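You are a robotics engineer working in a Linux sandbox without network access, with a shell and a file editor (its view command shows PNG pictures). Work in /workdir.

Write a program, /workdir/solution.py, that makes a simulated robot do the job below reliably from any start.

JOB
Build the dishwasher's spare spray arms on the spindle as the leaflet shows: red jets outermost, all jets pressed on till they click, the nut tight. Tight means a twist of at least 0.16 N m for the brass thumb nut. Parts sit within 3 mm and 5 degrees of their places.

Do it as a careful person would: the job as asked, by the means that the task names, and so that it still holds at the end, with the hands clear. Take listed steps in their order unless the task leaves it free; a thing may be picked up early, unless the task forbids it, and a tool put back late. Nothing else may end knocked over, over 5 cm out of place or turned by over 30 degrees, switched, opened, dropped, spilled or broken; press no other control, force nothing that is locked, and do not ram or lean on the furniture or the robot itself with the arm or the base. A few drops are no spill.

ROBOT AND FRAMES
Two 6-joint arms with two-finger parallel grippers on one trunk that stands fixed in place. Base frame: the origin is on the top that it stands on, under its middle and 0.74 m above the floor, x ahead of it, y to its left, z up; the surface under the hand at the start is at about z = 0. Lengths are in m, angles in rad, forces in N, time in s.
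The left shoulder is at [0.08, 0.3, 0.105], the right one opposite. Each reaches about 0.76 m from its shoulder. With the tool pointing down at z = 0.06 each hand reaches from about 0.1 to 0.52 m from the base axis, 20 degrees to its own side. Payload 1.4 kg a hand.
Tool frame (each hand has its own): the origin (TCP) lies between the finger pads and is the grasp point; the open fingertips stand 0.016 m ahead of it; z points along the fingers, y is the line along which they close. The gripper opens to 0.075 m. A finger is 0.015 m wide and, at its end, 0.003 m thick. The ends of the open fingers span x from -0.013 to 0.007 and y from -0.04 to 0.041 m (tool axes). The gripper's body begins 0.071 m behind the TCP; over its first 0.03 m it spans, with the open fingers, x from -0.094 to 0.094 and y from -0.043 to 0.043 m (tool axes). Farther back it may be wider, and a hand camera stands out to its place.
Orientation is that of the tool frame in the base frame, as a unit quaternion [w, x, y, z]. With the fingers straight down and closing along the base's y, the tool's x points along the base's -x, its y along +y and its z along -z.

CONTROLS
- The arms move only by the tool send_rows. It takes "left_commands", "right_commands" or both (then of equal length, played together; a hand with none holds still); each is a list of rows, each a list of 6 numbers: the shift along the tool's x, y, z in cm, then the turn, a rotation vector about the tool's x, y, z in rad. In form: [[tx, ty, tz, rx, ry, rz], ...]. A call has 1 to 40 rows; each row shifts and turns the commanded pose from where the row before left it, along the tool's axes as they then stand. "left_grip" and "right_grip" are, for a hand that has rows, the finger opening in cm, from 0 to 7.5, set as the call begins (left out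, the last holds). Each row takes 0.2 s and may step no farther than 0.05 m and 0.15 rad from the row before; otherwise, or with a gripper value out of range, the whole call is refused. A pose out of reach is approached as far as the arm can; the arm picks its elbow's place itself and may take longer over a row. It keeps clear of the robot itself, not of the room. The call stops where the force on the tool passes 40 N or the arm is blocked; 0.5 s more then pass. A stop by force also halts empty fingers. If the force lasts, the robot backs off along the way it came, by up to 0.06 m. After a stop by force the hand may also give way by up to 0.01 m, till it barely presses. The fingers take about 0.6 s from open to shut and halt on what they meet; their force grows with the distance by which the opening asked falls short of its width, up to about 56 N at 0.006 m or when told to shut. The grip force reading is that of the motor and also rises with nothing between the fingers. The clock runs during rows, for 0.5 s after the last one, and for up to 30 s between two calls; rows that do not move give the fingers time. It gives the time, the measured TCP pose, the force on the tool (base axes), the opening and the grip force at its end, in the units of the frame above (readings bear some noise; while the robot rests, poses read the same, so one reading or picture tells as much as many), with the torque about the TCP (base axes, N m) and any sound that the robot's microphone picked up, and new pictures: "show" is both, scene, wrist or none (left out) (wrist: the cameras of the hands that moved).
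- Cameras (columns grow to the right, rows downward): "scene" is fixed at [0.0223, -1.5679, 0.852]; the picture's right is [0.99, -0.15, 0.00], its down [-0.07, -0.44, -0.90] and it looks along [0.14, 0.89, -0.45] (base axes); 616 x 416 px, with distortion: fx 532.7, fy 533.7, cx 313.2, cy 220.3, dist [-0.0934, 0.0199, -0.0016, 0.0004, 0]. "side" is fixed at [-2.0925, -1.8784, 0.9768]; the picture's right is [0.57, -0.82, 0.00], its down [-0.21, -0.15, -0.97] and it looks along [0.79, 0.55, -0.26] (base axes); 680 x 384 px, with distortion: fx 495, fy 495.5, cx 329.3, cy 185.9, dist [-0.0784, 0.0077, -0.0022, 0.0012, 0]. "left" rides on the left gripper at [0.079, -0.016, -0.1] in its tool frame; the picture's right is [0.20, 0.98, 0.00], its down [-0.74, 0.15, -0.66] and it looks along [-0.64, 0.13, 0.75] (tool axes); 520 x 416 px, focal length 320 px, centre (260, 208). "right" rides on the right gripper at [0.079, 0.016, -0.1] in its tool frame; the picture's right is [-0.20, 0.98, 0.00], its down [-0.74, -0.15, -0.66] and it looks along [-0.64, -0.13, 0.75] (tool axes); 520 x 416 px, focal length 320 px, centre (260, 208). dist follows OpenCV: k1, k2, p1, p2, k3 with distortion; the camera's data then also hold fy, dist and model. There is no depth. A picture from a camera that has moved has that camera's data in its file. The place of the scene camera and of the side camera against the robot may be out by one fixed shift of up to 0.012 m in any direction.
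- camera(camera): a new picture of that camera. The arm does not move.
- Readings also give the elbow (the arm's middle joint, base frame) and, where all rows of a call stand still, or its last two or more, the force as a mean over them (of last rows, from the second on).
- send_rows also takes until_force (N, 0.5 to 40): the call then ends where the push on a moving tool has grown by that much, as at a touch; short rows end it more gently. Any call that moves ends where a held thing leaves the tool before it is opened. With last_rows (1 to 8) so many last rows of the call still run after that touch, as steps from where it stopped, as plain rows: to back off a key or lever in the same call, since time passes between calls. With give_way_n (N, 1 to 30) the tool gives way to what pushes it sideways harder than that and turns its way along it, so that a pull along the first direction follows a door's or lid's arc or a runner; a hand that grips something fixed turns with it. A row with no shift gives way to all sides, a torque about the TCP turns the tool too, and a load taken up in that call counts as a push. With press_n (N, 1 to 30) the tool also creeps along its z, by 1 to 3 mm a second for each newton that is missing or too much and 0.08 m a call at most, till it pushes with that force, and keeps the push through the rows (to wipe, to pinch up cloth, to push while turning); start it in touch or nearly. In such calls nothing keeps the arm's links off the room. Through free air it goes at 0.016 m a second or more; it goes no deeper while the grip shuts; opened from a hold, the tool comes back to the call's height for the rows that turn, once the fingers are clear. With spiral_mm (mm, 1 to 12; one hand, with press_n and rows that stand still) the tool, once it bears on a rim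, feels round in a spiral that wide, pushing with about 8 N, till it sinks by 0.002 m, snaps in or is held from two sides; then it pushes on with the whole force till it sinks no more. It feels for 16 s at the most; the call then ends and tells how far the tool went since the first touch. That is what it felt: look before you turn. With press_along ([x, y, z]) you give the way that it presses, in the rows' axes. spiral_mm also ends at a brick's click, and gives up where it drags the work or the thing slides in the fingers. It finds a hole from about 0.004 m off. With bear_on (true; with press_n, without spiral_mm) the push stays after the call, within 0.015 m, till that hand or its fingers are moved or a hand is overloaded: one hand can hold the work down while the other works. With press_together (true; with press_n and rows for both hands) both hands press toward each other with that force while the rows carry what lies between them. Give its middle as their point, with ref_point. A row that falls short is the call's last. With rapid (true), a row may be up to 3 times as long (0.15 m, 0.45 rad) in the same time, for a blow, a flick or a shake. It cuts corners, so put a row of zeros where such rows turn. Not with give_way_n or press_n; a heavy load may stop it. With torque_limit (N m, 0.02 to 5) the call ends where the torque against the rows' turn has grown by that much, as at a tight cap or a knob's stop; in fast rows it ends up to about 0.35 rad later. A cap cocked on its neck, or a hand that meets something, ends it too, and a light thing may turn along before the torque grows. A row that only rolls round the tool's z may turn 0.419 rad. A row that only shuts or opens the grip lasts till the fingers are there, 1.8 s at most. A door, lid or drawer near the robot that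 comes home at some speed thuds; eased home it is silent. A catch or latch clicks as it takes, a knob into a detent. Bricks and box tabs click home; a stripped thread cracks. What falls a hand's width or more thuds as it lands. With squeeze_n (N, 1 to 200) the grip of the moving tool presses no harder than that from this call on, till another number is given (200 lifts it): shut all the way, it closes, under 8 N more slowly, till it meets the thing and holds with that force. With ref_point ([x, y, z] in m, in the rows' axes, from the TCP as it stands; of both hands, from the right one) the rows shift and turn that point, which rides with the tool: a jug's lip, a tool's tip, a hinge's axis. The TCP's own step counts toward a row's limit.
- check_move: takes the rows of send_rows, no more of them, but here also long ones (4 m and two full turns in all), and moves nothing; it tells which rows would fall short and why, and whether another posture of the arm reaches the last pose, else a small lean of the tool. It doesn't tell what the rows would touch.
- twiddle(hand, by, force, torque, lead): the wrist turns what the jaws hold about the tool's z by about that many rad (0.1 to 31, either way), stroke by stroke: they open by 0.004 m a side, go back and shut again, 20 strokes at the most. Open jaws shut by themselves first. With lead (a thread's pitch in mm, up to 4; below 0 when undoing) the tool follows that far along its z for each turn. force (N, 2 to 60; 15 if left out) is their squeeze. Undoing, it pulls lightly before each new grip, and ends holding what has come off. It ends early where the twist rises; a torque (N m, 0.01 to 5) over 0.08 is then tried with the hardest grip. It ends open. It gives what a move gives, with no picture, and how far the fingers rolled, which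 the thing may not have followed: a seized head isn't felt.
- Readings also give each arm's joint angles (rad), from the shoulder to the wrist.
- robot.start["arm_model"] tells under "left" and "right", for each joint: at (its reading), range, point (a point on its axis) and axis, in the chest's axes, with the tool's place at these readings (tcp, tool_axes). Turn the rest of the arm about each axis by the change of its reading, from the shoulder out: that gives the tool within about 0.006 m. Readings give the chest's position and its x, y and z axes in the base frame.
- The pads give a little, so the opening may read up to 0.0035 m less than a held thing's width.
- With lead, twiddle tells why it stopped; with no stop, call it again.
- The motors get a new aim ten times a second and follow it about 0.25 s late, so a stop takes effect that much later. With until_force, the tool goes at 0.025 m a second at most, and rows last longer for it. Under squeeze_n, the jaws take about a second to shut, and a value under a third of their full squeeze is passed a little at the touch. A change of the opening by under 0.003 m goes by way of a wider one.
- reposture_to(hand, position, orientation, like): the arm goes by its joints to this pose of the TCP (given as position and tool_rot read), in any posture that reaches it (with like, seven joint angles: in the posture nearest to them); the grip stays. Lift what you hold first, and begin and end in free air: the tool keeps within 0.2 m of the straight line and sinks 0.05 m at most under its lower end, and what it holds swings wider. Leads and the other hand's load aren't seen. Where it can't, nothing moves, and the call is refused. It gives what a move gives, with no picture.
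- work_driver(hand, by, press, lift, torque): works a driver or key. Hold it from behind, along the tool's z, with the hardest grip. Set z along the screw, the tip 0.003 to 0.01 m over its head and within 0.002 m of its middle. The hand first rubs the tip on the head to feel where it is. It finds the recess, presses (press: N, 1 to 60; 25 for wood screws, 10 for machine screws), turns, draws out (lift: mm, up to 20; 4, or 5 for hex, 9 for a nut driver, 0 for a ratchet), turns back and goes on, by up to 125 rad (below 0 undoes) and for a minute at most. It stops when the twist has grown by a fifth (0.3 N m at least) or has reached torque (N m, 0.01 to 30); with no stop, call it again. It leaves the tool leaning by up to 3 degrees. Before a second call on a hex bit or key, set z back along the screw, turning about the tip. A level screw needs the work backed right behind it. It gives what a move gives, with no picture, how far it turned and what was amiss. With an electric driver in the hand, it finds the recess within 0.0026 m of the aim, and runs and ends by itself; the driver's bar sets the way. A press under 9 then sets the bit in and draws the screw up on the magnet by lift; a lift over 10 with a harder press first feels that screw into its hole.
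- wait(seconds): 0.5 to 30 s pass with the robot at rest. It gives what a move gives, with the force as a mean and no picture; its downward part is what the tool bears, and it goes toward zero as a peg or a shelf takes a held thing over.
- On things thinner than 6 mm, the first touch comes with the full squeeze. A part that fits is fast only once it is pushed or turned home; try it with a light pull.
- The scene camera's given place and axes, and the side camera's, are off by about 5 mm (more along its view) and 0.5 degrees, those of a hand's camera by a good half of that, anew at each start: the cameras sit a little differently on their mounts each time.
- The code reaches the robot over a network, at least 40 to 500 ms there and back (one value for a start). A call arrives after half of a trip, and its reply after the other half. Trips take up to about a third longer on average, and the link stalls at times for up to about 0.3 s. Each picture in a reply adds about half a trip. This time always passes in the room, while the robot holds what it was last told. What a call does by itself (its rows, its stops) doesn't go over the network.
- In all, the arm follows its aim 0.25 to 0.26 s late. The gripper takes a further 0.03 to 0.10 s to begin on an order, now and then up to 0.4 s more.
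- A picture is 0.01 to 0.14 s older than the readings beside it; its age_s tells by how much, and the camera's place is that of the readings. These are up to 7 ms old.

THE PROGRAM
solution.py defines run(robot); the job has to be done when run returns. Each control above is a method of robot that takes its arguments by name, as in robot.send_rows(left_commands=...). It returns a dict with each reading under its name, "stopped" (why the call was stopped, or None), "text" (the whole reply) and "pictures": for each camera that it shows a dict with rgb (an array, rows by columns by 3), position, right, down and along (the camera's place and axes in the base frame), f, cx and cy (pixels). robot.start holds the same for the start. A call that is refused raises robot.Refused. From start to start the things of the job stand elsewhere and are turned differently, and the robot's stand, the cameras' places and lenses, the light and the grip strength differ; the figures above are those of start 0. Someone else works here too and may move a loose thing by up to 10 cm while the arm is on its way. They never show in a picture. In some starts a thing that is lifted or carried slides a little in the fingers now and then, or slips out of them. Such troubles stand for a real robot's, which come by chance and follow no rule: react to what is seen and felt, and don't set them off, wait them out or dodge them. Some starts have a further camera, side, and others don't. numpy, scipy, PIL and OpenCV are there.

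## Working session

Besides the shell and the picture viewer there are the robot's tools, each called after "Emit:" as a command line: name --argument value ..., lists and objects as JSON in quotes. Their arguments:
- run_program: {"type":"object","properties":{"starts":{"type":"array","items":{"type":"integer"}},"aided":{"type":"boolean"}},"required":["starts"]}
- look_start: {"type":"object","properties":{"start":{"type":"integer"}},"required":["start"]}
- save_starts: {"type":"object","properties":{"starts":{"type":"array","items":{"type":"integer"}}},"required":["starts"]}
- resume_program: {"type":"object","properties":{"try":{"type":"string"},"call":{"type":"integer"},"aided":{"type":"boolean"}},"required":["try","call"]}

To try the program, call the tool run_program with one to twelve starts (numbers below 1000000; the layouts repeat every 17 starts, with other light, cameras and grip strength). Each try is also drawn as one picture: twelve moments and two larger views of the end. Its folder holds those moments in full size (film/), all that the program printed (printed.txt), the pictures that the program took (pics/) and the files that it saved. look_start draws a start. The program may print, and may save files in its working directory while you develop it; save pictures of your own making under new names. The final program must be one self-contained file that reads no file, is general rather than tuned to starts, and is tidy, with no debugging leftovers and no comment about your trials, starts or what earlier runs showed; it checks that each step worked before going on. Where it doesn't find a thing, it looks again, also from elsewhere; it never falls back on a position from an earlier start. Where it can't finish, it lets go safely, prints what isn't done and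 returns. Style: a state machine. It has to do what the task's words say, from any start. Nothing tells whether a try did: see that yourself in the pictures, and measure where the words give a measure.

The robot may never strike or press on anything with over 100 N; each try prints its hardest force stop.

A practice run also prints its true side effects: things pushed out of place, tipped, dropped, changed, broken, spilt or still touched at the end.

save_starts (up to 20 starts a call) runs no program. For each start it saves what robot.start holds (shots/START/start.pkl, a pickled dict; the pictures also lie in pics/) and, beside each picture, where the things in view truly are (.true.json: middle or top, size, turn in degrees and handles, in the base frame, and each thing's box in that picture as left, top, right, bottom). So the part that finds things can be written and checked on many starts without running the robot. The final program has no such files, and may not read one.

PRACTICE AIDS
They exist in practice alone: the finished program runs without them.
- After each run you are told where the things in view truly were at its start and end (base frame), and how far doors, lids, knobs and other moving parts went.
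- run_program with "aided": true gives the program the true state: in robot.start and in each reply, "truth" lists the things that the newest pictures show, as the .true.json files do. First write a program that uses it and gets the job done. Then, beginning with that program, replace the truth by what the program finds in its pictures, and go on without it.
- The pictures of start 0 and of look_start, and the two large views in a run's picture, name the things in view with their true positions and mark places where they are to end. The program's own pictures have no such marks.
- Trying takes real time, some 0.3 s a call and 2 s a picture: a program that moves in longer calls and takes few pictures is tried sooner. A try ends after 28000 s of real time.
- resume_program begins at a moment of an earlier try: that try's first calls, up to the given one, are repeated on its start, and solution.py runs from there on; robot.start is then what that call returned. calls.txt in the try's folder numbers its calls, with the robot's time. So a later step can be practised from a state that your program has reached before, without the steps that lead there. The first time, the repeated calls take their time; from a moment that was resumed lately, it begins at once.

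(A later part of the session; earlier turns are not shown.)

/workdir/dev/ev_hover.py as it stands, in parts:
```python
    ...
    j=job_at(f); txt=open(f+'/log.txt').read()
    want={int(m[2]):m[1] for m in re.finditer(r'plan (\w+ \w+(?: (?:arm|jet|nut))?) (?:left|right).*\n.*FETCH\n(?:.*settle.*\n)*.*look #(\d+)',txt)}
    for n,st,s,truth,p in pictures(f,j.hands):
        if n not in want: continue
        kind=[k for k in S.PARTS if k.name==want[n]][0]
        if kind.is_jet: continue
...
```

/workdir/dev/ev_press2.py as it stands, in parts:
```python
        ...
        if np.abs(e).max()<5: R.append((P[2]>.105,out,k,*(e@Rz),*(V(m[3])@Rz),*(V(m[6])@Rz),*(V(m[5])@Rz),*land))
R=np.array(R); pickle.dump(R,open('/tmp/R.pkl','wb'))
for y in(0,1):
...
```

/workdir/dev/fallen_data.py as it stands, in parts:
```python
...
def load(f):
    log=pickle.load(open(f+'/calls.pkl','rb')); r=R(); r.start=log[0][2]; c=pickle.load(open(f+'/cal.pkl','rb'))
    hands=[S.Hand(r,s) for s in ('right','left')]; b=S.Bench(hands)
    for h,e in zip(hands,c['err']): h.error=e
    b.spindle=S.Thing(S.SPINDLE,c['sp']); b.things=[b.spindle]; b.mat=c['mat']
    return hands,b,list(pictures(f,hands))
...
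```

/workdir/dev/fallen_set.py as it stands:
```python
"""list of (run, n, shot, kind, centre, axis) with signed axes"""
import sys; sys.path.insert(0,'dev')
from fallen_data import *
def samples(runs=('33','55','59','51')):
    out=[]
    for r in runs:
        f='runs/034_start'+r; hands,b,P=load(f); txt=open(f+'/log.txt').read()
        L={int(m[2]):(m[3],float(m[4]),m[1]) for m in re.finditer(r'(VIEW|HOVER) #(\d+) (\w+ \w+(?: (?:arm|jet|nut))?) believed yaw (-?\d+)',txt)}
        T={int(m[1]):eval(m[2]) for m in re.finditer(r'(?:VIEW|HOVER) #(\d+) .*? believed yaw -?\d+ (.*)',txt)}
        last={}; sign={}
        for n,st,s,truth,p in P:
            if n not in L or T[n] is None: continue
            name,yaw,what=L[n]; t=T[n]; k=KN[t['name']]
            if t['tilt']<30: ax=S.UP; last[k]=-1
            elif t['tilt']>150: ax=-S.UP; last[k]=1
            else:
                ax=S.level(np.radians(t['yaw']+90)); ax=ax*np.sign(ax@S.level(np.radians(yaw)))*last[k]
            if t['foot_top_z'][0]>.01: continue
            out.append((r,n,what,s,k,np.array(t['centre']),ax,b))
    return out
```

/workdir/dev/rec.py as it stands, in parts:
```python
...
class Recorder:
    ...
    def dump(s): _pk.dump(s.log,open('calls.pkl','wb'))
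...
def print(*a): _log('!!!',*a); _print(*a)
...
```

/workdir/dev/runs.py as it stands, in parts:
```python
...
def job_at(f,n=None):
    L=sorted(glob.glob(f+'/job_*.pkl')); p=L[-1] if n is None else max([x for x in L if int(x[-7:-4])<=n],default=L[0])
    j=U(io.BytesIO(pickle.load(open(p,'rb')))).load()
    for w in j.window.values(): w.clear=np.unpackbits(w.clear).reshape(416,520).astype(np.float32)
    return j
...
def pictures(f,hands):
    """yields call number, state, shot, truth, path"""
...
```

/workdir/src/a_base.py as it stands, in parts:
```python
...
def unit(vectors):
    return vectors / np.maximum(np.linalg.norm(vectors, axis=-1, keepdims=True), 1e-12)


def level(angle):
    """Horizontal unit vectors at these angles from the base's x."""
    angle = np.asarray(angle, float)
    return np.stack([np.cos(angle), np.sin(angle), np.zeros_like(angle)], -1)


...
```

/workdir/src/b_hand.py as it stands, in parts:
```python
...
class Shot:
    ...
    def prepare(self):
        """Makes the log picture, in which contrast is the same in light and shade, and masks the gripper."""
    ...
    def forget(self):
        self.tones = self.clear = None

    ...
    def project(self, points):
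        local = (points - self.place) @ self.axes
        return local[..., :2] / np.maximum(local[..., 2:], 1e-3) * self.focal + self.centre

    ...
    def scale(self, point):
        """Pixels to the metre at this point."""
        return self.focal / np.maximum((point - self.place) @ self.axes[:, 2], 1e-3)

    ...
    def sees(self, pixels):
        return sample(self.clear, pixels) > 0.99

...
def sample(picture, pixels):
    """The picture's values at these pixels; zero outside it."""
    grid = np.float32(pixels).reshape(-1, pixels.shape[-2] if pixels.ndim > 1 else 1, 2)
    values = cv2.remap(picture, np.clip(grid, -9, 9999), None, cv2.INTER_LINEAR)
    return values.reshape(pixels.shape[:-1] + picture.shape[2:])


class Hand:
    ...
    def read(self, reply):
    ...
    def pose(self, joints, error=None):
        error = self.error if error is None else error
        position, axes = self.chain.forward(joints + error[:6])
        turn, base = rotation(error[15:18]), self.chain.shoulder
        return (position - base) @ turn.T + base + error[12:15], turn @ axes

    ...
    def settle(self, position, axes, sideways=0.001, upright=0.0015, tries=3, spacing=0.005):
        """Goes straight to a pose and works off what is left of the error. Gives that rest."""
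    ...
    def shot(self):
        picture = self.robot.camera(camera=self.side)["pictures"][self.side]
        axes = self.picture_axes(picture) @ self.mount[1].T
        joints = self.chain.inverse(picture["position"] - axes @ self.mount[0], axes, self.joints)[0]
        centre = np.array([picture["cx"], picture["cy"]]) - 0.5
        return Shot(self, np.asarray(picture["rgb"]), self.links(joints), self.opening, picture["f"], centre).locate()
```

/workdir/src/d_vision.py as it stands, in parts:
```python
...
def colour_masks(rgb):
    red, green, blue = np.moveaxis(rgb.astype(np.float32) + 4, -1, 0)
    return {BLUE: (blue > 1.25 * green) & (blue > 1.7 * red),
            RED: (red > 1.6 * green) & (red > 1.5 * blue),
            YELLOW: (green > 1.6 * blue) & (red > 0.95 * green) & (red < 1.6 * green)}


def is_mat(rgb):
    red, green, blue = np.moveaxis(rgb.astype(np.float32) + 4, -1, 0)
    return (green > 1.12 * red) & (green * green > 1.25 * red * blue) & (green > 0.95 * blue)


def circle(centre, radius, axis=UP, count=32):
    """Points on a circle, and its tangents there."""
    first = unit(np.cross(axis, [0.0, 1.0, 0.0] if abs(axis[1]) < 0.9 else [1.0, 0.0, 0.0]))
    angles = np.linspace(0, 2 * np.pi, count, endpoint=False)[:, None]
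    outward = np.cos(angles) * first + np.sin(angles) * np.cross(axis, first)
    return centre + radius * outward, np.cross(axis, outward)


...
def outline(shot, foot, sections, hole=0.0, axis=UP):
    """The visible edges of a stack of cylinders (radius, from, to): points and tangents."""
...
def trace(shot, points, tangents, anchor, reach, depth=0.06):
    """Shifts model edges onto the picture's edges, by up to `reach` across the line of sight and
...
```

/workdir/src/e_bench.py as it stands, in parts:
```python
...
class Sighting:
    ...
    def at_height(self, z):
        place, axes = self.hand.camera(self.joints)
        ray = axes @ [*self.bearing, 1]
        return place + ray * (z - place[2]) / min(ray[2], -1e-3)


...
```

View /tmp/m.png

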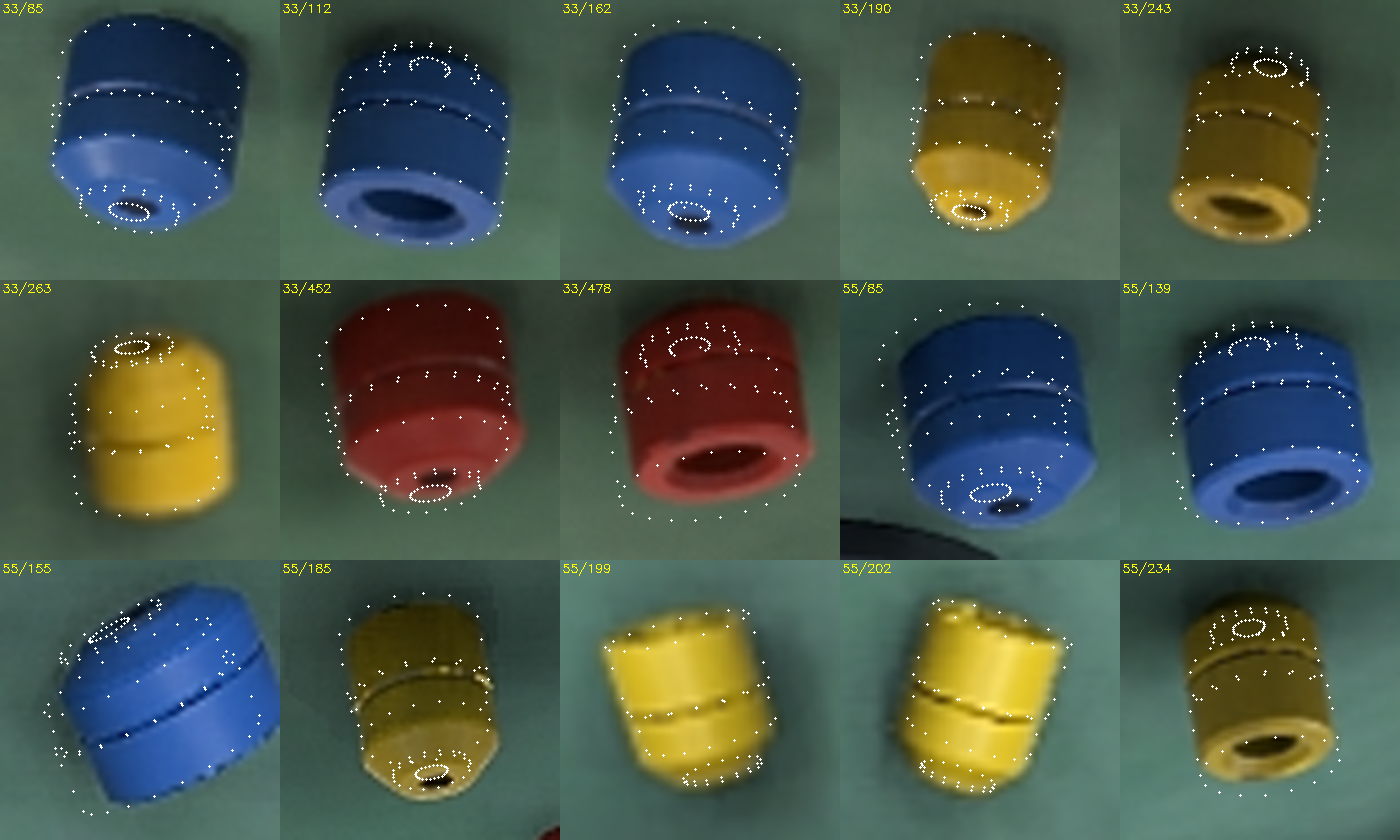

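```bash
cd /workdir && cat > /tmp/t3.py <<'EOF'
import sys; sys.path.insert(0,'dev')
from fallen_set import *
import time, collections
from scipy import ndimage
UP=S.UP
def mask_of(rgb,kind):
    r,g,b=np.moveaxis(rgb.astype(np.float32)+4,-1,0)
    if kind is S.NUT: return (g>1.35*b)&(r>.9*g)&(r<1.7*g)
    if kind is S.BUSH: return (rgb.max(-1)<75)&~S.is_mat(rgb)
    return S.colour_masks(rgb)[kind]
def profile(kind):
    R,h=kind.radius,kind.height
    if kind.is_jet: return (0,.0115,h),(R,.98*R,.55*R)
    if kind is S.NUT: return (0,.0049,.005,h),(.0094,.0094,R,R)
    return (0,h),(R,R)
def likeness(kind,axis,up,cell,blur,dist,N=16):
    t=np.arange(-N,N+1,dtype=np.float32)*cell; z=np.arange(-N,N+.1,.5,dtype=np.float32)*cell
    P=np.stack(np.broadcast_arrays(t[None,:,None]*(1+z/dist),t[:,None,None]*(1+z/dist),z),-1)
    along=P@axis; out=np.sqrt(np.maximum((P*P).sum(-1)-along**2,0)); along=along+kind.height/2
    inside=out<np.interp(along,*profile(kind),left=-1,right=-1)
    solid=inside.any(2); first=inside.argmax(2)[...,None]
    a,o=(np.take_along_axis(v,first,2)[...,0] for v in (along,out))
    hole=solid&(o<np.where(a>kind.height/2,kind.hole,.52*kind.radius if kind.is_jet else kind.hole))
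    dy,dx=np.gradient(cv2.GaussianBlur(np.where(solid,first[...,0]/2,N).astype(np.float32),(0,0),.6)); n=S.unit(np.dstack([dx,dy,-1+0*dx]))
    lit=np.maximum(n@up,0)
    F=np.dstack([1+0*dx,n,lit] if FEAT==0 else [1+0*dx,n] if FEAT==1 else [1+0*dx,lit] if FEAT==2 else [1+0*dx,lit,n[...,0]])*(solid&~hole)[...,None]
    F[...,0]+=HOLE*hole
    return np.linalg.qr(cv2.GaussianBlur(F.astype(np.float32),(0,0),blur).reshape(-1,F.shape[2]))[0]
def scores(shot,kind,centre,axes,N=16):
    cell=1.2*np.hypot(kind.radius,kind.height/2)/N
    z=S.unit(centre-shot.place); x=S.unit(np.cross(UP,z)); view=np.c_[x,np.cross(z,x),z]
    t=np.arange(-N-5,N+6)*cell; rgb=S.sample(shot.rgb,shot.project(centre+t[None,:,None]*view[:,0]+t[:,None,None]*view[:,1]))
    m=mask_of(rgb,kind); lab,_=ndimage.label(ndimage.binary_fill_holes(ndimage.binary_closing(m))); 
    c=np.bincount(lab[N-3:N+13,N-3:N+13].ravel(),minlength=2); c[0]=0; m=lab==c.argmax()
    Y=cv2.GaussianBlur(np.float32(rgb.max(2).astype(float)**GAM*m),(0,0),.7)
    W=np.lib.stride_tricks.sliding_window_view(Y,(2*N+1,)*2).reshape(121,-1)
    blur=np.hypot(.7,BL/shot.scale(centre)/cell); d=np.linalg.norm(centre-shot.place)
    return np.array([1-((W@likeness(kind,np.float32(a@view),UP@view,cell,blur,d))**2).sum(1).max()/((Y**2).sum()+1e-9) for a in axes])
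AX=np.vstack([S.UP,-S.UP,S.level(np.radians(np.arange(0,360,15)))])
if __name__=='__main__':
 D=[d for d in samples() if d[4] is not S.RING]
 for FEAT,GAM,HOLE,BL in [(0,1,.3,.6),(1,1,.3,.6),(2,1,.3,.6),(3,1,.3,.6),(0,.7,.4,.6),(3,.7,.4,.6),(3,.7,.4,.3),(3,.7,.4,.9)]:
  ok=collections.Counter();t0=time.time(); bad=[]
  for r,n,what,s,k,c,ax,b in D:
    s.prepare(); v=s.sees(s.project(c)); s.forget()
    if not v: continue
    Q=scores(s,k,c,AX); d=AX@ax; d=np.abs(d) if k is S.BUSH else d; good=d>.9; best=Q.argmin(); key=('jet' if k.is_jet else k.name[:5])+what[0]; ok[key]+=not good[best]
    if not good[best]: bad.append('%s/%d%s:%.0f(%.3f %.3f)'%(r,n,what[0],np.degrees(np.arccos(min(d[best],1))),Q[best],Q[good].min()))
  print(FEAT,GAM,HOLE,BL,sorted(ok.items()),'%.0f'%(time.time()-t0)); print('   ',' '.join(bad))
EOF
python3 /tmp/t3.py
```

```text
0 1 0.3 0.6 [('brassH', 4), ('brassV', 9), ('jetH', 1), ('jetV', 11), ('spaceH', 2), ('spaceV', 0)] 24
    33/137H:76(0.049 0.075) 33/290V:90(0.027 0.033) 33/314V:179(0.079 0.079) 33/320H:149(0.082 0.096) 33/338V:180(0.015 0.024) 33/341V:90(0.124 0.148) 33/368H:30(0.070 0.074) 33/422H:75(0.196 0.248) 33/498V:180(0.020 0.021) 55/310V:165(0.098 0.099) 55/319H:135(0.089 0.094) 55/339V:180(0.039 0.067) 55/344V:180(0.042 0.062) 55/414H:90(0.231 0.312) 59/159V:90(0.030 0.031) 59/162V:90(0.026 0.030) 59/192V:177(0.022 0.027) 59/254V:90(0.047 0.047) 59/314V:90(0.018 0.035) 59/319V:90(0.030 0.031) 59/383V:180(0.082 0.093) 59/387H:30(0.077 0.078) 59/406V:180(0.039 0.057) 59/412V:180(0.025 0.036) 59/531V:89(0.035 0.040) 59/560V:90(0.034 0.038) 51/210V:180(0.019 0.020)
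1 1 0.3 0.6 [('brassH', 4), ('brassV', 9), ('jetH', 1), ('jetV', 7), ('spaceH', 2), ('spaceV', 0)] 25
    33/137H:76(0.049 0.075) 33/287V:90(0.026 0.027) 33/314V:179(0.079 0.080) 33/320H:149(0.087 0.117) 33/338V:180(0.015 0.024) 33/341V:90(0.125 0.149) 33/368H:30(0.072 0.078) 33/384V:180(0.027 0.027) 33/422H:75(0.199 0.310) 33/498V:180(0.020 0.021) 55/319H:30(0.095 0.103) 55/339V:180(0.039 0.071) 55/344V:180(0.043 0.063) 55/414H:90(0.243 0.374) 59/159V:90(0.030 0.031) 59/162V:90(0.027 0.030) 59/192V:177(0.022 0.027) 59/314V:90(0.020 0.036) 59/383V:180(0.086 0.093) 59/387H:30(0.082 0.082) 59/406V:180(0.042 0.062) 59/412V:180(0.027 0.038) 59/560V:90(0.034 0.039)
2 1 0.3 0.6 [('brassH', 4), ('brassV', 8), ('jetH', 2), ('jetV', 11), ('spaceH', 2), ('spaceV', 0)] 22
    33/137H:76(0.070 0.105) 33/158V:90(0.043 0.047) 33/287V:90(0.036 0.037) 33/320H:31(0.116 0.133) 33/338V:180(0.020 0.024) 33/341V:90(0.128 0.171) 33/368H:150(0.093 0.099) 33/422H:75(0.217 0.451) 33/498V:180(0.022 0.028) 55/310V:150(0.112 0.132) 55/319H:30(0.097 0.109) 55/339V:180(0.041 0.078) 55/344V:180(0.048 0.067) 55/414H:75(0.300 0.513) 59/106V:180(0.037 0.039) 59/159V:90(0.033 0.037) 59/162V:90(0.029 0.035) 59/254V:90(0.055 0.061) 59/261H:180(0.059 0.062) 59/314V:90(0.025 0.037) 59/383V:180(0.092 0.100) 59/387H:30(0.088 0.088) 59/406V:180(0.052 0.078) 59/412V:180(0.030 0.040) 59/560V:90(0.039 0.045) 51/131V:180(0.041 0.045) 51/135V:180(0.031 0.040)
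3 1 0.3 0.6 [('brassH', 4), ('brassV', 8), ('jetH', 2), ('jetV', 12), ('spaceH', 2), ('spaceV', 0)] 22
    33/137H:76(0.068 0.105) 33/158V:90(0.042 0.042) 33/290V:90(0.038 0.040) 33/320H:31(0.116 0.133) 33/338V:180(0.018 0.024) 33/341V:90(0.128 0.163) 33/368H:150(0.092 0.099) 33/422H:75(0.217 0.449) 33/498V:180(0.022 0.024) 55/310V:165(0.102 0.119) 55/319H:30(0.097 0.108) 55/339V:180(0.041 0.077) 55/344V:180(0.048 0.067) 55/414H:45(0.268 0.397) 59/106V:180(0.037 0.039) 59/159V:90(0.030 0.032) 59/162V:90(0.027 0.031) 59/254V:90(0.054 0.056) 59/261H:180(0.058 0.060) 59/314V:90(0.024 0.036) 59/319V:90(0.035 0.035) 59/383V:180(0.092 0.096) 59/387H:30(0.087 0.088) 59/406V:180(0.048 0.070) 59/412V:180(0.029 0.039) 59/560V:90(0.035 0.041) 51/131V:180(0.041 0.045) 51/135V:180(0.031 0.039)
0 0.7 0.4 0.6 [('brassH', 2), ('brassV', 7), ('jetH', 2), ('jetV', 13), ('spaceH', 1), ('spaceV', 0)] 22
    33/137H:76(0.042 0.065) 33/216H:173(0.050 0.052) 33/290V:90(0.024 0.030) 33/338V:180(0.017 0.028) 33/341V:90(0.113 0.140) 55/319H:135(0.056 0.059) 55/339V:180(0.027 0.043) 55/344V:180(0.030 0.046) 55/414H:90(0.182 0.185) 55/458V:165(0.030 0.031) 59/106V:180(0.017 0.022) 59/159V:90(0.025 0.028) 59/162V:90(0.022 0.025) 59/192V:177(0.022 0.024) 59/254V:90(0.035 0.036) 59/314V:90(0.016 0.029) 59/319V:90(0.028 0.032) 59/383V:180(0.053 0.055) 59/387H:30(0.052 0.052) 59/406V:180(0.025 0.041) 59/412V:180(0.020 0.034) 59/499V:90(0.056 0.063) 59/531V:89(0.029 0.040) 59/560V:90(0.032 0.041) 51/210V:180(0.016 0.017)
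3 0.7 0.4 0.6 [('brassH', 2), ('brassV', 7), ('jetH', 3), ('jetV', 16), ('spaceH', 2), ('spaceV', 0)] 21
    33/137H:76(0.068 0.109) 33/158V:90(0.034 0.034) 33/290V:90(0.033 0.036) 33/320H:31(0.074 0.080) 33/338V:180(0.019 0.028) 33/341V:90(0.117 0.151) 33/422H:75(0.144 0.312) 33/452H:90(0.035 0.038) 55/310V:165(0.087 0.097) 55/319H:30(0.063 0.071) 55/339V:180(0.029 0.053) 55/344V:180(0.039 0.055) 55/414H:75(0.213 0.385) 55/458V:180(0.033 0.033) 59/106V:180(0.023 0.032) 59/109V:90(0.064 0.067) 59/159V:90(0.025 0.030) 59/162V:90(0.022 0.026) 59/192V:177(0.025 0.026) 59/254V:90(0.042 0.047) 59/261H:180(0.044 0.049) 59/314V:90(0.020 0.030) 59/319V:90(0.030 0.037) 59/406V:180(0.032 0.050) 59/412V:180(0.025 0.038) 59/499V:90(0.057 0.071) 59/531V:179(0.038 0.047) 59/560V:90(0.034 0.044) 51/131V:180(0.027 0.043) 51/135V:180(0.024 0.031)
3 0.7 0.4 0.3 [('brassH', 2), ('brassV', 7), ('jetH', 5), ('jetV', 18), ('spaceH', 2), ('spaceV', 0)] 21
    33/137H:76(0.070 0.111) 33/158V:90(0.036 0.039) 33/287V:90(0.033 0.036) 33/290V:90(0.035 0.046) 33/320H:31(0.075 0.081) 33/338V:180(0.021 0.030) 33/341V:90(0.119 0.152) 33/422H:75(0.145 0.314) 33/452H:90(0.036 0.040) 33/519V:90(0.037 0.038) 55/206H:176(0.049 0.050) 55/310V:165(0.090 0.101) 55/319H:30(0.063 0.071) 55/339V:180(0.030 0.056) 55/344V:180(0.040 0.060) 55/414H:75(0.214 0.388) 55/458V:180(0.034 0.036) 59/106V:180(0.024 0.037) 59/109V:90(0.065 0.079) 59/159V:90(0.026 0.034) 59/162V:90(0.023 0.029) 59/170H:90(0.037 0.037) 59/192V:177(0.026 0.028) 59/254V:90(0.043 0.057) 59/261H:180(0.045 0.051) 59/314V:90(0.023 0.042) 59/319V:90(0.029 0.045) 59/406V:180(0.034 0.054) 59/412V:180(0.026 0.041) 59/499V:90(0.058 0.081) 59/531V:179(0.039 0.052) 59/560V:90(0.035 0.049) 51/131V:180(0.029 0.047) 51/135V:180(0.027 0.037)
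3 0.7 0.4 0.9 [('brassH', 2), ('brassV', 7), ('jetH', 3), ('jetV', 10), ('spaceH', 2), ('spaceV', 0)] 21
    33/137H:76(0.066 0.106) 33/320H:31(0.073 0.079) 33/338V:180(0.017 0.026) 33/341V:90(0.114 0.150) 33/422H:75(0.141 0.309) 33/452H:90(0.034 0.037) 55/310V:165(0.083 0.091) 55/319H:30(0.062 0.070) 55/339V:180(0.028 0.049) 55/344V:180(0.038 0.049) 55/414H:75(0.210 0.380) 59/106V:180(0.025 0.030) 59/159V:90(0.025 0.026) 59/162V:90(0.022 0.023) 59/261H:180(0.042 0.046) 59/314V:90(0.023 0.025) 59/319V:90(0.037 0.037) 59/406V:180(0.030 0.045) 59/412V:180(0.024 0.033) 59/499V:90(0.059 0.064) 59/531V:179(0.042 0.045) 59/560V:90(0.035 0.041) 51/131V:180(0.027 0.039) 51/135V:180(0.022 0.027)
```

```bash
cd /workdir && cat > /tmp/t4.py <<'EOF'
import sys; sys.path.insert(0,'dev'); sys.path.insert(0,'/tmp')
from t3 import *
def like(kind,axis,cell,dist,N=16):
    t=np.arange(-N,N+1,dtype=np.float32)*cell; z=np.arange(-N,N+.1,.5,dtype=np.float32)*cell
    P=np.stack(np.broadcast_arrays(t[None,:,None]*(1+z/dist),t[:,None,None]*(1+z/dist),z),-1)
    along=P@axis; out=np.sqrt(np.maximum((P*P).sum(-1)-along**2,0)); along=along+kind.height/2
    inside=out<np.interp(along,*profile(kind),left=-1,right=-1)
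    solid=inside.any(2); first=inside.argmax(2)[...,None]
    a,o=(np.take_along_axis(v,first,2)[...,0] for v in (along,out))
    hole=solid&(o<np.where(a>kind.height/2,kind.hole,.52*kind.radius if kind.is_jet else kind.hole))
    dy,dx=np.gradient(cv2.GaussianBlur(np.where(solid,first[...,0]/2,N).astype(np.float32),(0,0),.6)); n=S.unit(np.dstack([dx,dy,-1+0*dx]))
    return solid,hole,n
def edges(shot,kind,centre,axis):
    foot=centre-axis*kind.height/2
    p,t=S.outline(shot,foot,kind.sections,kind.hole,axis)
    if (shot.place-foot)@axis<0:
        a,b=S.circle(foot,.52*kind.radius if kind.is_jet else kind.hole,axis,24); p,t=np.vstack([p,a]),np.vstack([t,b])
    return p,t
def allscores(shot,kind,centre,N=16):
    cell=1.2*np.hypot(kind.radius,kind.height/2)/N
    z=S.unit(centre-shot.place); x=S.unit(np.cross(UP,z)); view=np.c_[x,np.cross(z,x),z]
    t=np.arange(-N-5,N+6)*cell; rgb=S.sample(shot.rgb,shot.project(centre+t[None,:,None]*view[:,0]+t[:,None,None]*view[:,1]))
    m=mask_of(rgb,kind); lab,_=ndimage.label(ndimage.binary_fill_holes(ndimage.binary_closing(m))); 
    c=np.bincount(lab[N-3:N+13,N-3:N+13].ravel(),minlength=2); c[0]=0; m=lab==c.argmax()
    hull=cv2.fillConvexPoly(np.zeros(m.shape,np.uint8),cv2.convexHull(np.argwhere(m)[:,::-1].astype(np.int32)),1)
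    win=lambda Y:np.lib.stride_tricks.sliding_window_view(cv2.GaussianBlur(np.float32(Y),(0,0),.7),(2*N+1,)*2,(0,1)).reshape(121,-1,(2*N+1)**2)
    blur=np.hypot(.7,.8/shot.scale(centre)/cell); d=np.linalg.norm(centre-shot.place)
    f=rgb.astype(np.float32); L=np.log(f+10)
    Ys=dict(mask=win(f.max(2)*m),hull=win(f.max(2)*hull),rgb=win(f),log=win(L),chroma=win(np.dstack([3*(L-L.mean(2,keepdims=True)),L.mean(2)])))
    out=collections.defaultdict(list); px=shot.project(centre)
    for a in AX:
        solid,hole,n=like(kind,np.float32(a@view),cell,d); F=np.dstack([1+0*n[...,0],n])*(solid&~hole)[...,None]; F[...,0]+=.3*hole
        qr=lambda F:np.linalg.qr(cv2.GaussianBlur(F.astype(np.float32),(0,0),blur).reshape(-1,F.shape[2]))[0]
        Q=qr(F)
        for k in('mask','hull'): W=Ys[k]; out[k].append(1-((W@Q)**2).sum((1,2)).max()/(W[60]**2).sum())
        g=np.mgrid[-N:N+1,-N:N+1].transpose(1,2,0); Q=qr(np.dstack([F,~solid,g*~solid[...,None]]))
        for k in('rgb','log','chroma'): W=Ys[k]; out[k].append((((W**2).sum((1,2))-((W@Q)**2).sum((1,2)))).min())
        cen=shot.at_height(px,S.MAT+(kind.height/2 if a[2] else kind.radius)); out['edge'].append(S.trace(shot,*edges(shot,kind,cen,a),cen,.003,.03)[1])
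    return {k:np.array(v) for k,v in out.items()}
if __name__=='__main__':
  R=[]
  for r,n,what,s,k,c,ax,b in samples():
    s.prepare()
    if k is not S.RING and s.sees(s.project(c)): R.append((r,n,what,k.name,ax,allscores(s,k,c)))
    s.forget()
  for f in sorted(glob.glob('runs/033_*')):
    j=job_at(f); txt=open(f+'/log.txt').read()
    want={int(m[2]):m[1] for m in re.finditer(r'plan (\w+ \w+(?: (?:arm|jet|nut))?) (?:left|right).*\n.*FETCH\n(?:.*settle.*\n)*.*look #(\d+)',txt)}
    for n,st,s,truth,p in pictures(f,j.hands):
        if n not in want: continue
        kind=[k for k in S.PARTS if k.name==want[n]][0]
        if kind.is_arm or kind is S.RING: continue
        P,_=s.hand.pose(s.joints); T=[t for t in truth if KN.get(t['name']) is kind and np.linalg.norm(t['centre'][:2]-P[:2])<.015]
        if T: R.append((f[-2:],n,'UP%d'%T[0]['tilt'],kind.name,UP,allscores(s.prepare(),kind,np.array(T[0]['centre']))))
  pickle.dump(R,open('/tmp/R.pkl','wb'))
EOF
time python3 /tmp/t4.py; cat > /tmp/t5.py <<'EOF'
import pickle,numpy as np,collections
R=pickle.load(open('/tmp/R.pkl','rb')); a=np.radians(np.arange(0,360,15)); AX=np.vstack([[0,0,1],[0,0,-1],np.c_[np.cos(a),np.sin(a),0*a]])
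def ev(name,fn,show=False):
    bad=collections.Counter(); L=[]
    for r,n,what,k,ax,s in R:
        Q=fn(s); d=AX@ax; d=np.abs(d) if 'bush' in k else d; b=Q.argmin(); key=k.split()[-1]+what[0]; bad[key]+=d[b]<.9
        if d[b]<.9: L.append('%s/%d%s%s:%.0f(%.2f)'%(r,n,what,k[0:2],np.degrees(np.arccos(d[b])),Q[d>.9].min()-Q[b]))
    print(name,' '.join('%s %d'%x for x in sorted(bad.items())))
    if show: print('    ',' '.join(L))
if __name__=='__main__':
  print(collections.Counter(k.split()[-1]+w[0] for _,_,w,k,_,_ in R))
  ev('edge',lambda s:-s['edge'])
  for k in('mask','hull','rgb','log','chroma'):
    for lam in(0,2,5): ev('%s %s'%(k,lam),lambda s:np.log(s[k])-lam*s['edge'])
EOF
python3 /tmp/t5.py
```

```text
Counter({'jetU': 152, 'jetV': 72, 'jetH': 37, 'nutV': 24, 'nutH': 12, 'bushU': 12, 'nutU': 12, 'bushV': 8, 'bushH': 5})
edge bushH 0 bushU 0 bushV 0 jetH 9 jetU 36 jetV 24 nutH 0 nutU 0 nutV 2
mask 0 bushH 2 bushU 1 bushV 0 jetH 1 jetU 7 jetV 5 nutH 4 nutU 0 nutV 9
mask 2 bushH 0 bushU 0 bushV 0 jetH 1 jetU 2 jetV 2 nutH 0 nutU 0 nutV 6
mask 5 bushH 0 bushU 0 bushV 0 jetH 2 jetU 2 jetV 2 nutH 0 nutU 0 nutV 5
hull 0 bushH 2 bushU 1 bushV 0 jetH 1 jetU 7 jetV 5 nutH 2 nutU 0 nutV 9
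hull 2 bushH 0 bushU 0 bushV 0 jetH 1 jetU 3 jetV 2 nutH 1 nutU 0 nutV 6
hull 5 bushH 0 bushU 0 bushV 0 jetH 1 jetU 2 jetV 2 nutH 1 nutU 0 nutV 6
rgb 0 bushH 2 bushU 1 bushV 0 jetH 5 jetU 8 jetV 6 nutH 5 nutU 1 nutV 7
rgb 2 bushH 0 bushU 0 bushV 0 jetH 4 jetU 3 jetV 1 nutH 0 nutU 0 nutV 2
rgb 5 bushH 0 bushU 0 bushV 0 jetH 3 jetU 1 jetV 0 nutH 0 nutU 0 nutV 2
log 0 bushH 5 bushU 12 bushV 8 jetH 33 jetU 138 jetV 58 nutH 7 nutU 9 nutV 15
log 2 bushH 4 bushU 11 bushV 7 jetH 29 jetU 126 jetV 56 nutH 4 nutU 1 nutV 4
log 5 bushH 2 bushU 2 bushV 3 jetH 25 jetU 114 jetV 55 nutH 0 nutU 0 nutV 2
chroma 0 bushH 5 bushU 12 bushV 8 jetH 19 jetU 32 jetV 42 nutH 3 nutU 1 nutV 4
chroma 2 bushH 4 bushU 8 bushV 7 jetH 17 jetU 12 jetV 40 nutH 2 nutU 0 nutV 2
chroma 5 bushH 1 bushU 0 bushV 0 jetH 16 jetU 6 jetV 31 nutH 1 nutU 0 nutV 2
real	2m59.370s
user	2m58.030s
sys	0m0.708s
```

```bash
cd /workdir && python3 - <<'EOF'
import sys; sys.path.insert(0,'/tmp')
from t5 import *
for lam in (4,5,7): ev('rgb %s'%lam,lambda s:np.log(s['rgb'])-lam*s['edge'],True)
ev('both',lambda s:(np.log(s['rgb'])+np.log(s['hull']))/2-4*s['edge'],True)
# margins of the upright reading for upright and for fallen parts
f=lambda s:np.log(s['rgb'])-5*s['edge']
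up=sorted((f(s)[0]-f(s)[2 if 'bush' in k else 1:].min(),r,n,w) for r,n,w,k,ax,s in R if ax[2]>.9 and w[0] in 'UH'); print([(round(a,2),r,n,w) for a,r,n,w in up[-8:]])
fl=sorted((f(s)[0]-f(s)[1:].min(),r,n,w,k[:2]) for r,n,w,k,ax,s in R if ax[2]<.9 and w[0]=='H'); print([(round(a,2),r,n,k) for a,r,n,w,k in fl[:12]])
EOF
```

```text
rgb 4 bushH 0 bushU 0 bushV 0 jetH 2 jetU 1 jetV 0 nutH 0 nutU 0 nutV 2
     33/338VIEWbr:180(0.53) 33/341VIEWbr:180(0.16) 55/108HOVERbl:152(0.13) 59/261HOVERye:180(0.15) 52/268UP19bl:90(0.26)
rgb 5 bushH 0 bushU 0 bushV 0 jetH 3 jetU 1 jetV 0 nutH 0 nutU 0 nutV 2
     33/338VIEWbr:180(0.60) 33/341VIEWbr:180(0.19) 55/108HOVERbl:152(0.06) 55/162HOVERbl:180(0.01) 59/261HOVERye:180(0.18) 52/268UP19bl:90(0.32)
rgb 7 bushH 0 bushU 0 bushV 0 jetH 2 jetU 1 jetV 1 nutH 0 nutU 0 nutV 2
     33/338VIEWbr:180(0.75) 33/341VIEWbr:180(0.23) 55/155VIEWbl:90(0.05) 55/162HOVERbl:180(0.05) 59/261HOVERye:180(0.25) 52/268UP19bl:90(0.44)
both bushH 0 bushU 0 bushV 0 jetH 1 jetU 2 jetV 0 nutH 1 nutU 0 nutV 3
     33/320HOVERbr:179(0.04) 33/338VIEWbr:180(0.65) 33/341VIEWbr:180(0.11) 59/261HOVERye:180(0.08) 59/406VIEWbr:180(0.03) 52/268UP19bl:90(0.53) 59/485UP15ye:90(0.19)
[(np.float64(-0.2), '59', 548, 'UP0'), (np.float64(-0.17), '58', 521, 'UP0'), (np.float64(-0.14), '51', 631, 'UP0'), (np.float64(-0.14), '55', 296, 'UP0'), (np.float64(-0.12), '59', 485, 'UP15'), (np.float64(-0.1), '59', 284, 'UP0'), (np.float64(-0.09), '59', 529, 'UP0'), (np.float64(0.32), '52', 268, 'UP19')]
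[(np.float64(-0.18), '59', 261, 'ye'), (np.float64(0.26), '33', 216, 'ye'), (np.float64(0.28), '59', 506, 're'), (np.float64(0.34), '59', 116, 'bl'), (np.float64(0.39), '55', 234, 'ye'), (np.float64(0.44), '33', 478, 're'), (np.float64(0.53), '55', 493, 're'), (np.float64(0.56), '33', 112, 'bl'), (np.float64(0.59), '51', 141, 'bl'), (np.float64(0.6), '33', 243, 'ye'), (np.float64(0.67), '55', 139, 'bl'), (np.float64(0.77), '55', 108, 'bl')]
```

```bash
cd /workdir && grep -l "slipped\|shifted" runs/0[23]*/log.txt; for f in $(grep -l "slipped" runs/0[23]*/log.txt); do echo == $f; grep -B7 -A4 "has slipped" $f | cut -c1-210 | head -40; done | head -120
```

```text
runs/025_start4/log.txt
runs/027_start25/log.txt
runs/027_start29/log.txt
runs/029_start38/log.txt
runs/033_start33/log.txt
runs/033_start51/log.txt
runs/033_start55/log.txt
== runs/027_start25/log.txt
      settle #611 z 38 miss [-0.8  0.8 -1.3] sag [ -3. -19.  13. -13.  -1.  -6.]
      settle #614 z 25 miss [1.  0.3 3.2] sag [ -2.  -6.  20. -16.  -8.  -8.]
      held #616 shift [-0.6 -0.7 -0.8] foot [ 3.8 -0.7 24. ] w 11.9 true-believed [-0.  -0.   0.4] tilt 3 yaw 64.0
#616 t=1728 cpu=125 CARRY
      #618 HEARD None STOP stopped in row 1 (right hand): the held thing left the tool; the commanded pose is now the measured one
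!!! stopped: stopped in row 1 (right hand): the held thing left the tool; the commanded pose is now the measured one
#618 t=1731 cpu=125 RECOVER
!!! the yellow rinse jet has slipped from the fingers
      look #621 spindle [] arms [] new [('yellow rinse jet', array([469. , -44.7,  18. ]))]
#621 t=1736 cpu=126 CHOOSE
   plan yellow rinse jet right cost 0.9 tilt 0.45 open 28 at [202.8  75.5  15. ] yaw 60 -> [ 501.1 -166.2   92. ] 
#621 t=1736 cpu=127 FETCH
== runs/027_start29/log.txt
      settle #453 z 38 miss [0.8 0.2 0.1] sag [ 12. -17.  10.  -4.  11.  11.]
      settle #454 z 26 miss [0.8 0.7 0.6] sag [ 15. -15.   9.  -2.  12.  12.]
      held #456 shift [ 0.1 -0.1  0.2] foot [ 5.6 -0.1 23.3] w 30.5 true-believed [-1.2 -0.   0.2] tilt 0 yaw 67.0
#456 t=1253 cpu=116 CARRY
      #458 HEARD thud STOP stopped in row 9 (left hand): the held thing left the tool; the commanded pose is now the measured one
!!! stopped: stopped in row 9 (left hand): the held thing left the tool; the commanded pose is now the measured one
#458 t=1259 cpu=117 RECOVER
!!! the brass thumb nut has slipped from the fingers
      look #461 spindle [(array([-1.1,  0.3]), 0.76)] arms [('wide', 268.4, [(-91.0, 0)]), ('thin', 1.7, [(-179.0, 0)])] new [('brass thumb nut', array([329.8, 237.8,  18. ]))]
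#461 t=1263 cpu=117 CHOOSE
   plan brass thumb nut left cost 0.7 tilt 0.45 open 45 at [329.8 237.8  18. ] yaw 0 -> [389.7 139.3 100. ] 
#461 t=1263 cpu=118 FETCH
== runs/033_start33/log.txt
      settle #86 z 31 miss [-1.4 -0.1  2.5] sag [-1. 10. -2. -1.  5.  6.]
      settle #87 z 22 miss [-0.4 -1.   0. ] sag [-3.  9. -1. -1.  5.  5.]
      held #89 shift [ 0.2 -0.3  0.3] foot [ 2.3 -0.3 19.2] w 32.2 true-believed [-0.4 -0.6  0.3] tilt 0 yaw -132.0
#89 t=184 cpu=32 CARRY
      #91 HEARD None STOP stopped in row 2 (left hand): the held thing left the tool; the commanded pose is now the measured one
!!! stopped: stopped in row 2 (left hand): the held thing left the tool; the commanded pose is now the measured one
#91 t=188 cpu=32 RECOVER
!!! the slide ring has slipped from the fingers
      look #94 spindle [] arms [] new [('slide ring', array([457.1,  19.3,  12. ]))]
#94 t=192 cpu=32 CHOOSE
   plan slide ring left cost 1.0 tilt 0.30 open 48 at [457.1  19.3  12. ] yaw 0 -> [389.4  41.7  29. ] 
#94 t=192 cpu=33 FETCH
--
      settle #385 z 42 miss [ 0.6 -0.3  1.5] sag [ 1.  9. -2. -1.  3. -2.]
      settle #386 z 24 miss [ 0.4  0.5 -0.7] sag [ 2. 10. -5.  2.  2. -3.]
      held #388 shift [ 0.8 -0.3  1. ] foot [ 6.3 -0.3 24.3] w 31.0 true-believed [0.1 0.  1.2] tilt 0 yaw -87.0
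#388 t=1057 cpu=86 CARRY
      #390 HEARD None STOP stopped in row 1 (left hand): the held thing left the tool; the commanded pose is now the measured one
!!! stopped: stopped in row 1 (left hand): the held thing left the tool; the commanded pose is now the measured one
#390 t=1060 cpu=86 RECOVER
!!! the thin rinse arm has slipped from the fingers
      look #393 spindle [] arms [] new [('thin rinse arm', array([ 181.3, -150.1,   20. ]))]
#393 t=1064 cpu=87 CHOOSE
   plan thin rinse arm right cost 0.6 tilt 0.45 open 46 at [ 181.3 -150.1   20. ] yaw 93 -> [389.9  40.9  80. ] 
#393 t=1064 cpu=88 FETCH
== runs/033_start51/log.txt
      settle #141 z 48 miss [-0.9  0.4  1.9] sag [-5.  1.  1. -6. -7. -6.]
      settle #145 z 28 miss [ 0.4 -0.2 -1. ] sag [-1. -5. -2.  1. -6. -4.]
      held #147 shift [-1.4 -0.7 -2.2] foot [ 0.1 -0.7 21.6] w 43.7 true-believed [-1.8  3.  -2.1] tilt 0 yaw 159.0
#147 t=407 cpu=48 CARRY
      #148 HEARD None STOP stopped in row 7 (right hand): the held thing left the tool; the commanded pose is now the measured one
!!! stopped: stopped in row 7 (right hand): the held thing left the tool; the commanded pose is now the measured one
#148 t=411 cpu=49 RECOVER
!!! the wide wash arm has slipped from the fingers
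      look #151 spindle [] arms [] new [('wide wash arm', array([214.7,   0.5,  29. ]))]
#151 t=416 cpu=49 CHOOSE
   plan wide wash arm right cost 0.5 tilt 0.15 open 58 at [214.7   0.5  29. ] yaw 340 -> [ 340.3 -110.7   38. ] 
#151 t=416 cpu=50 FETCH
```

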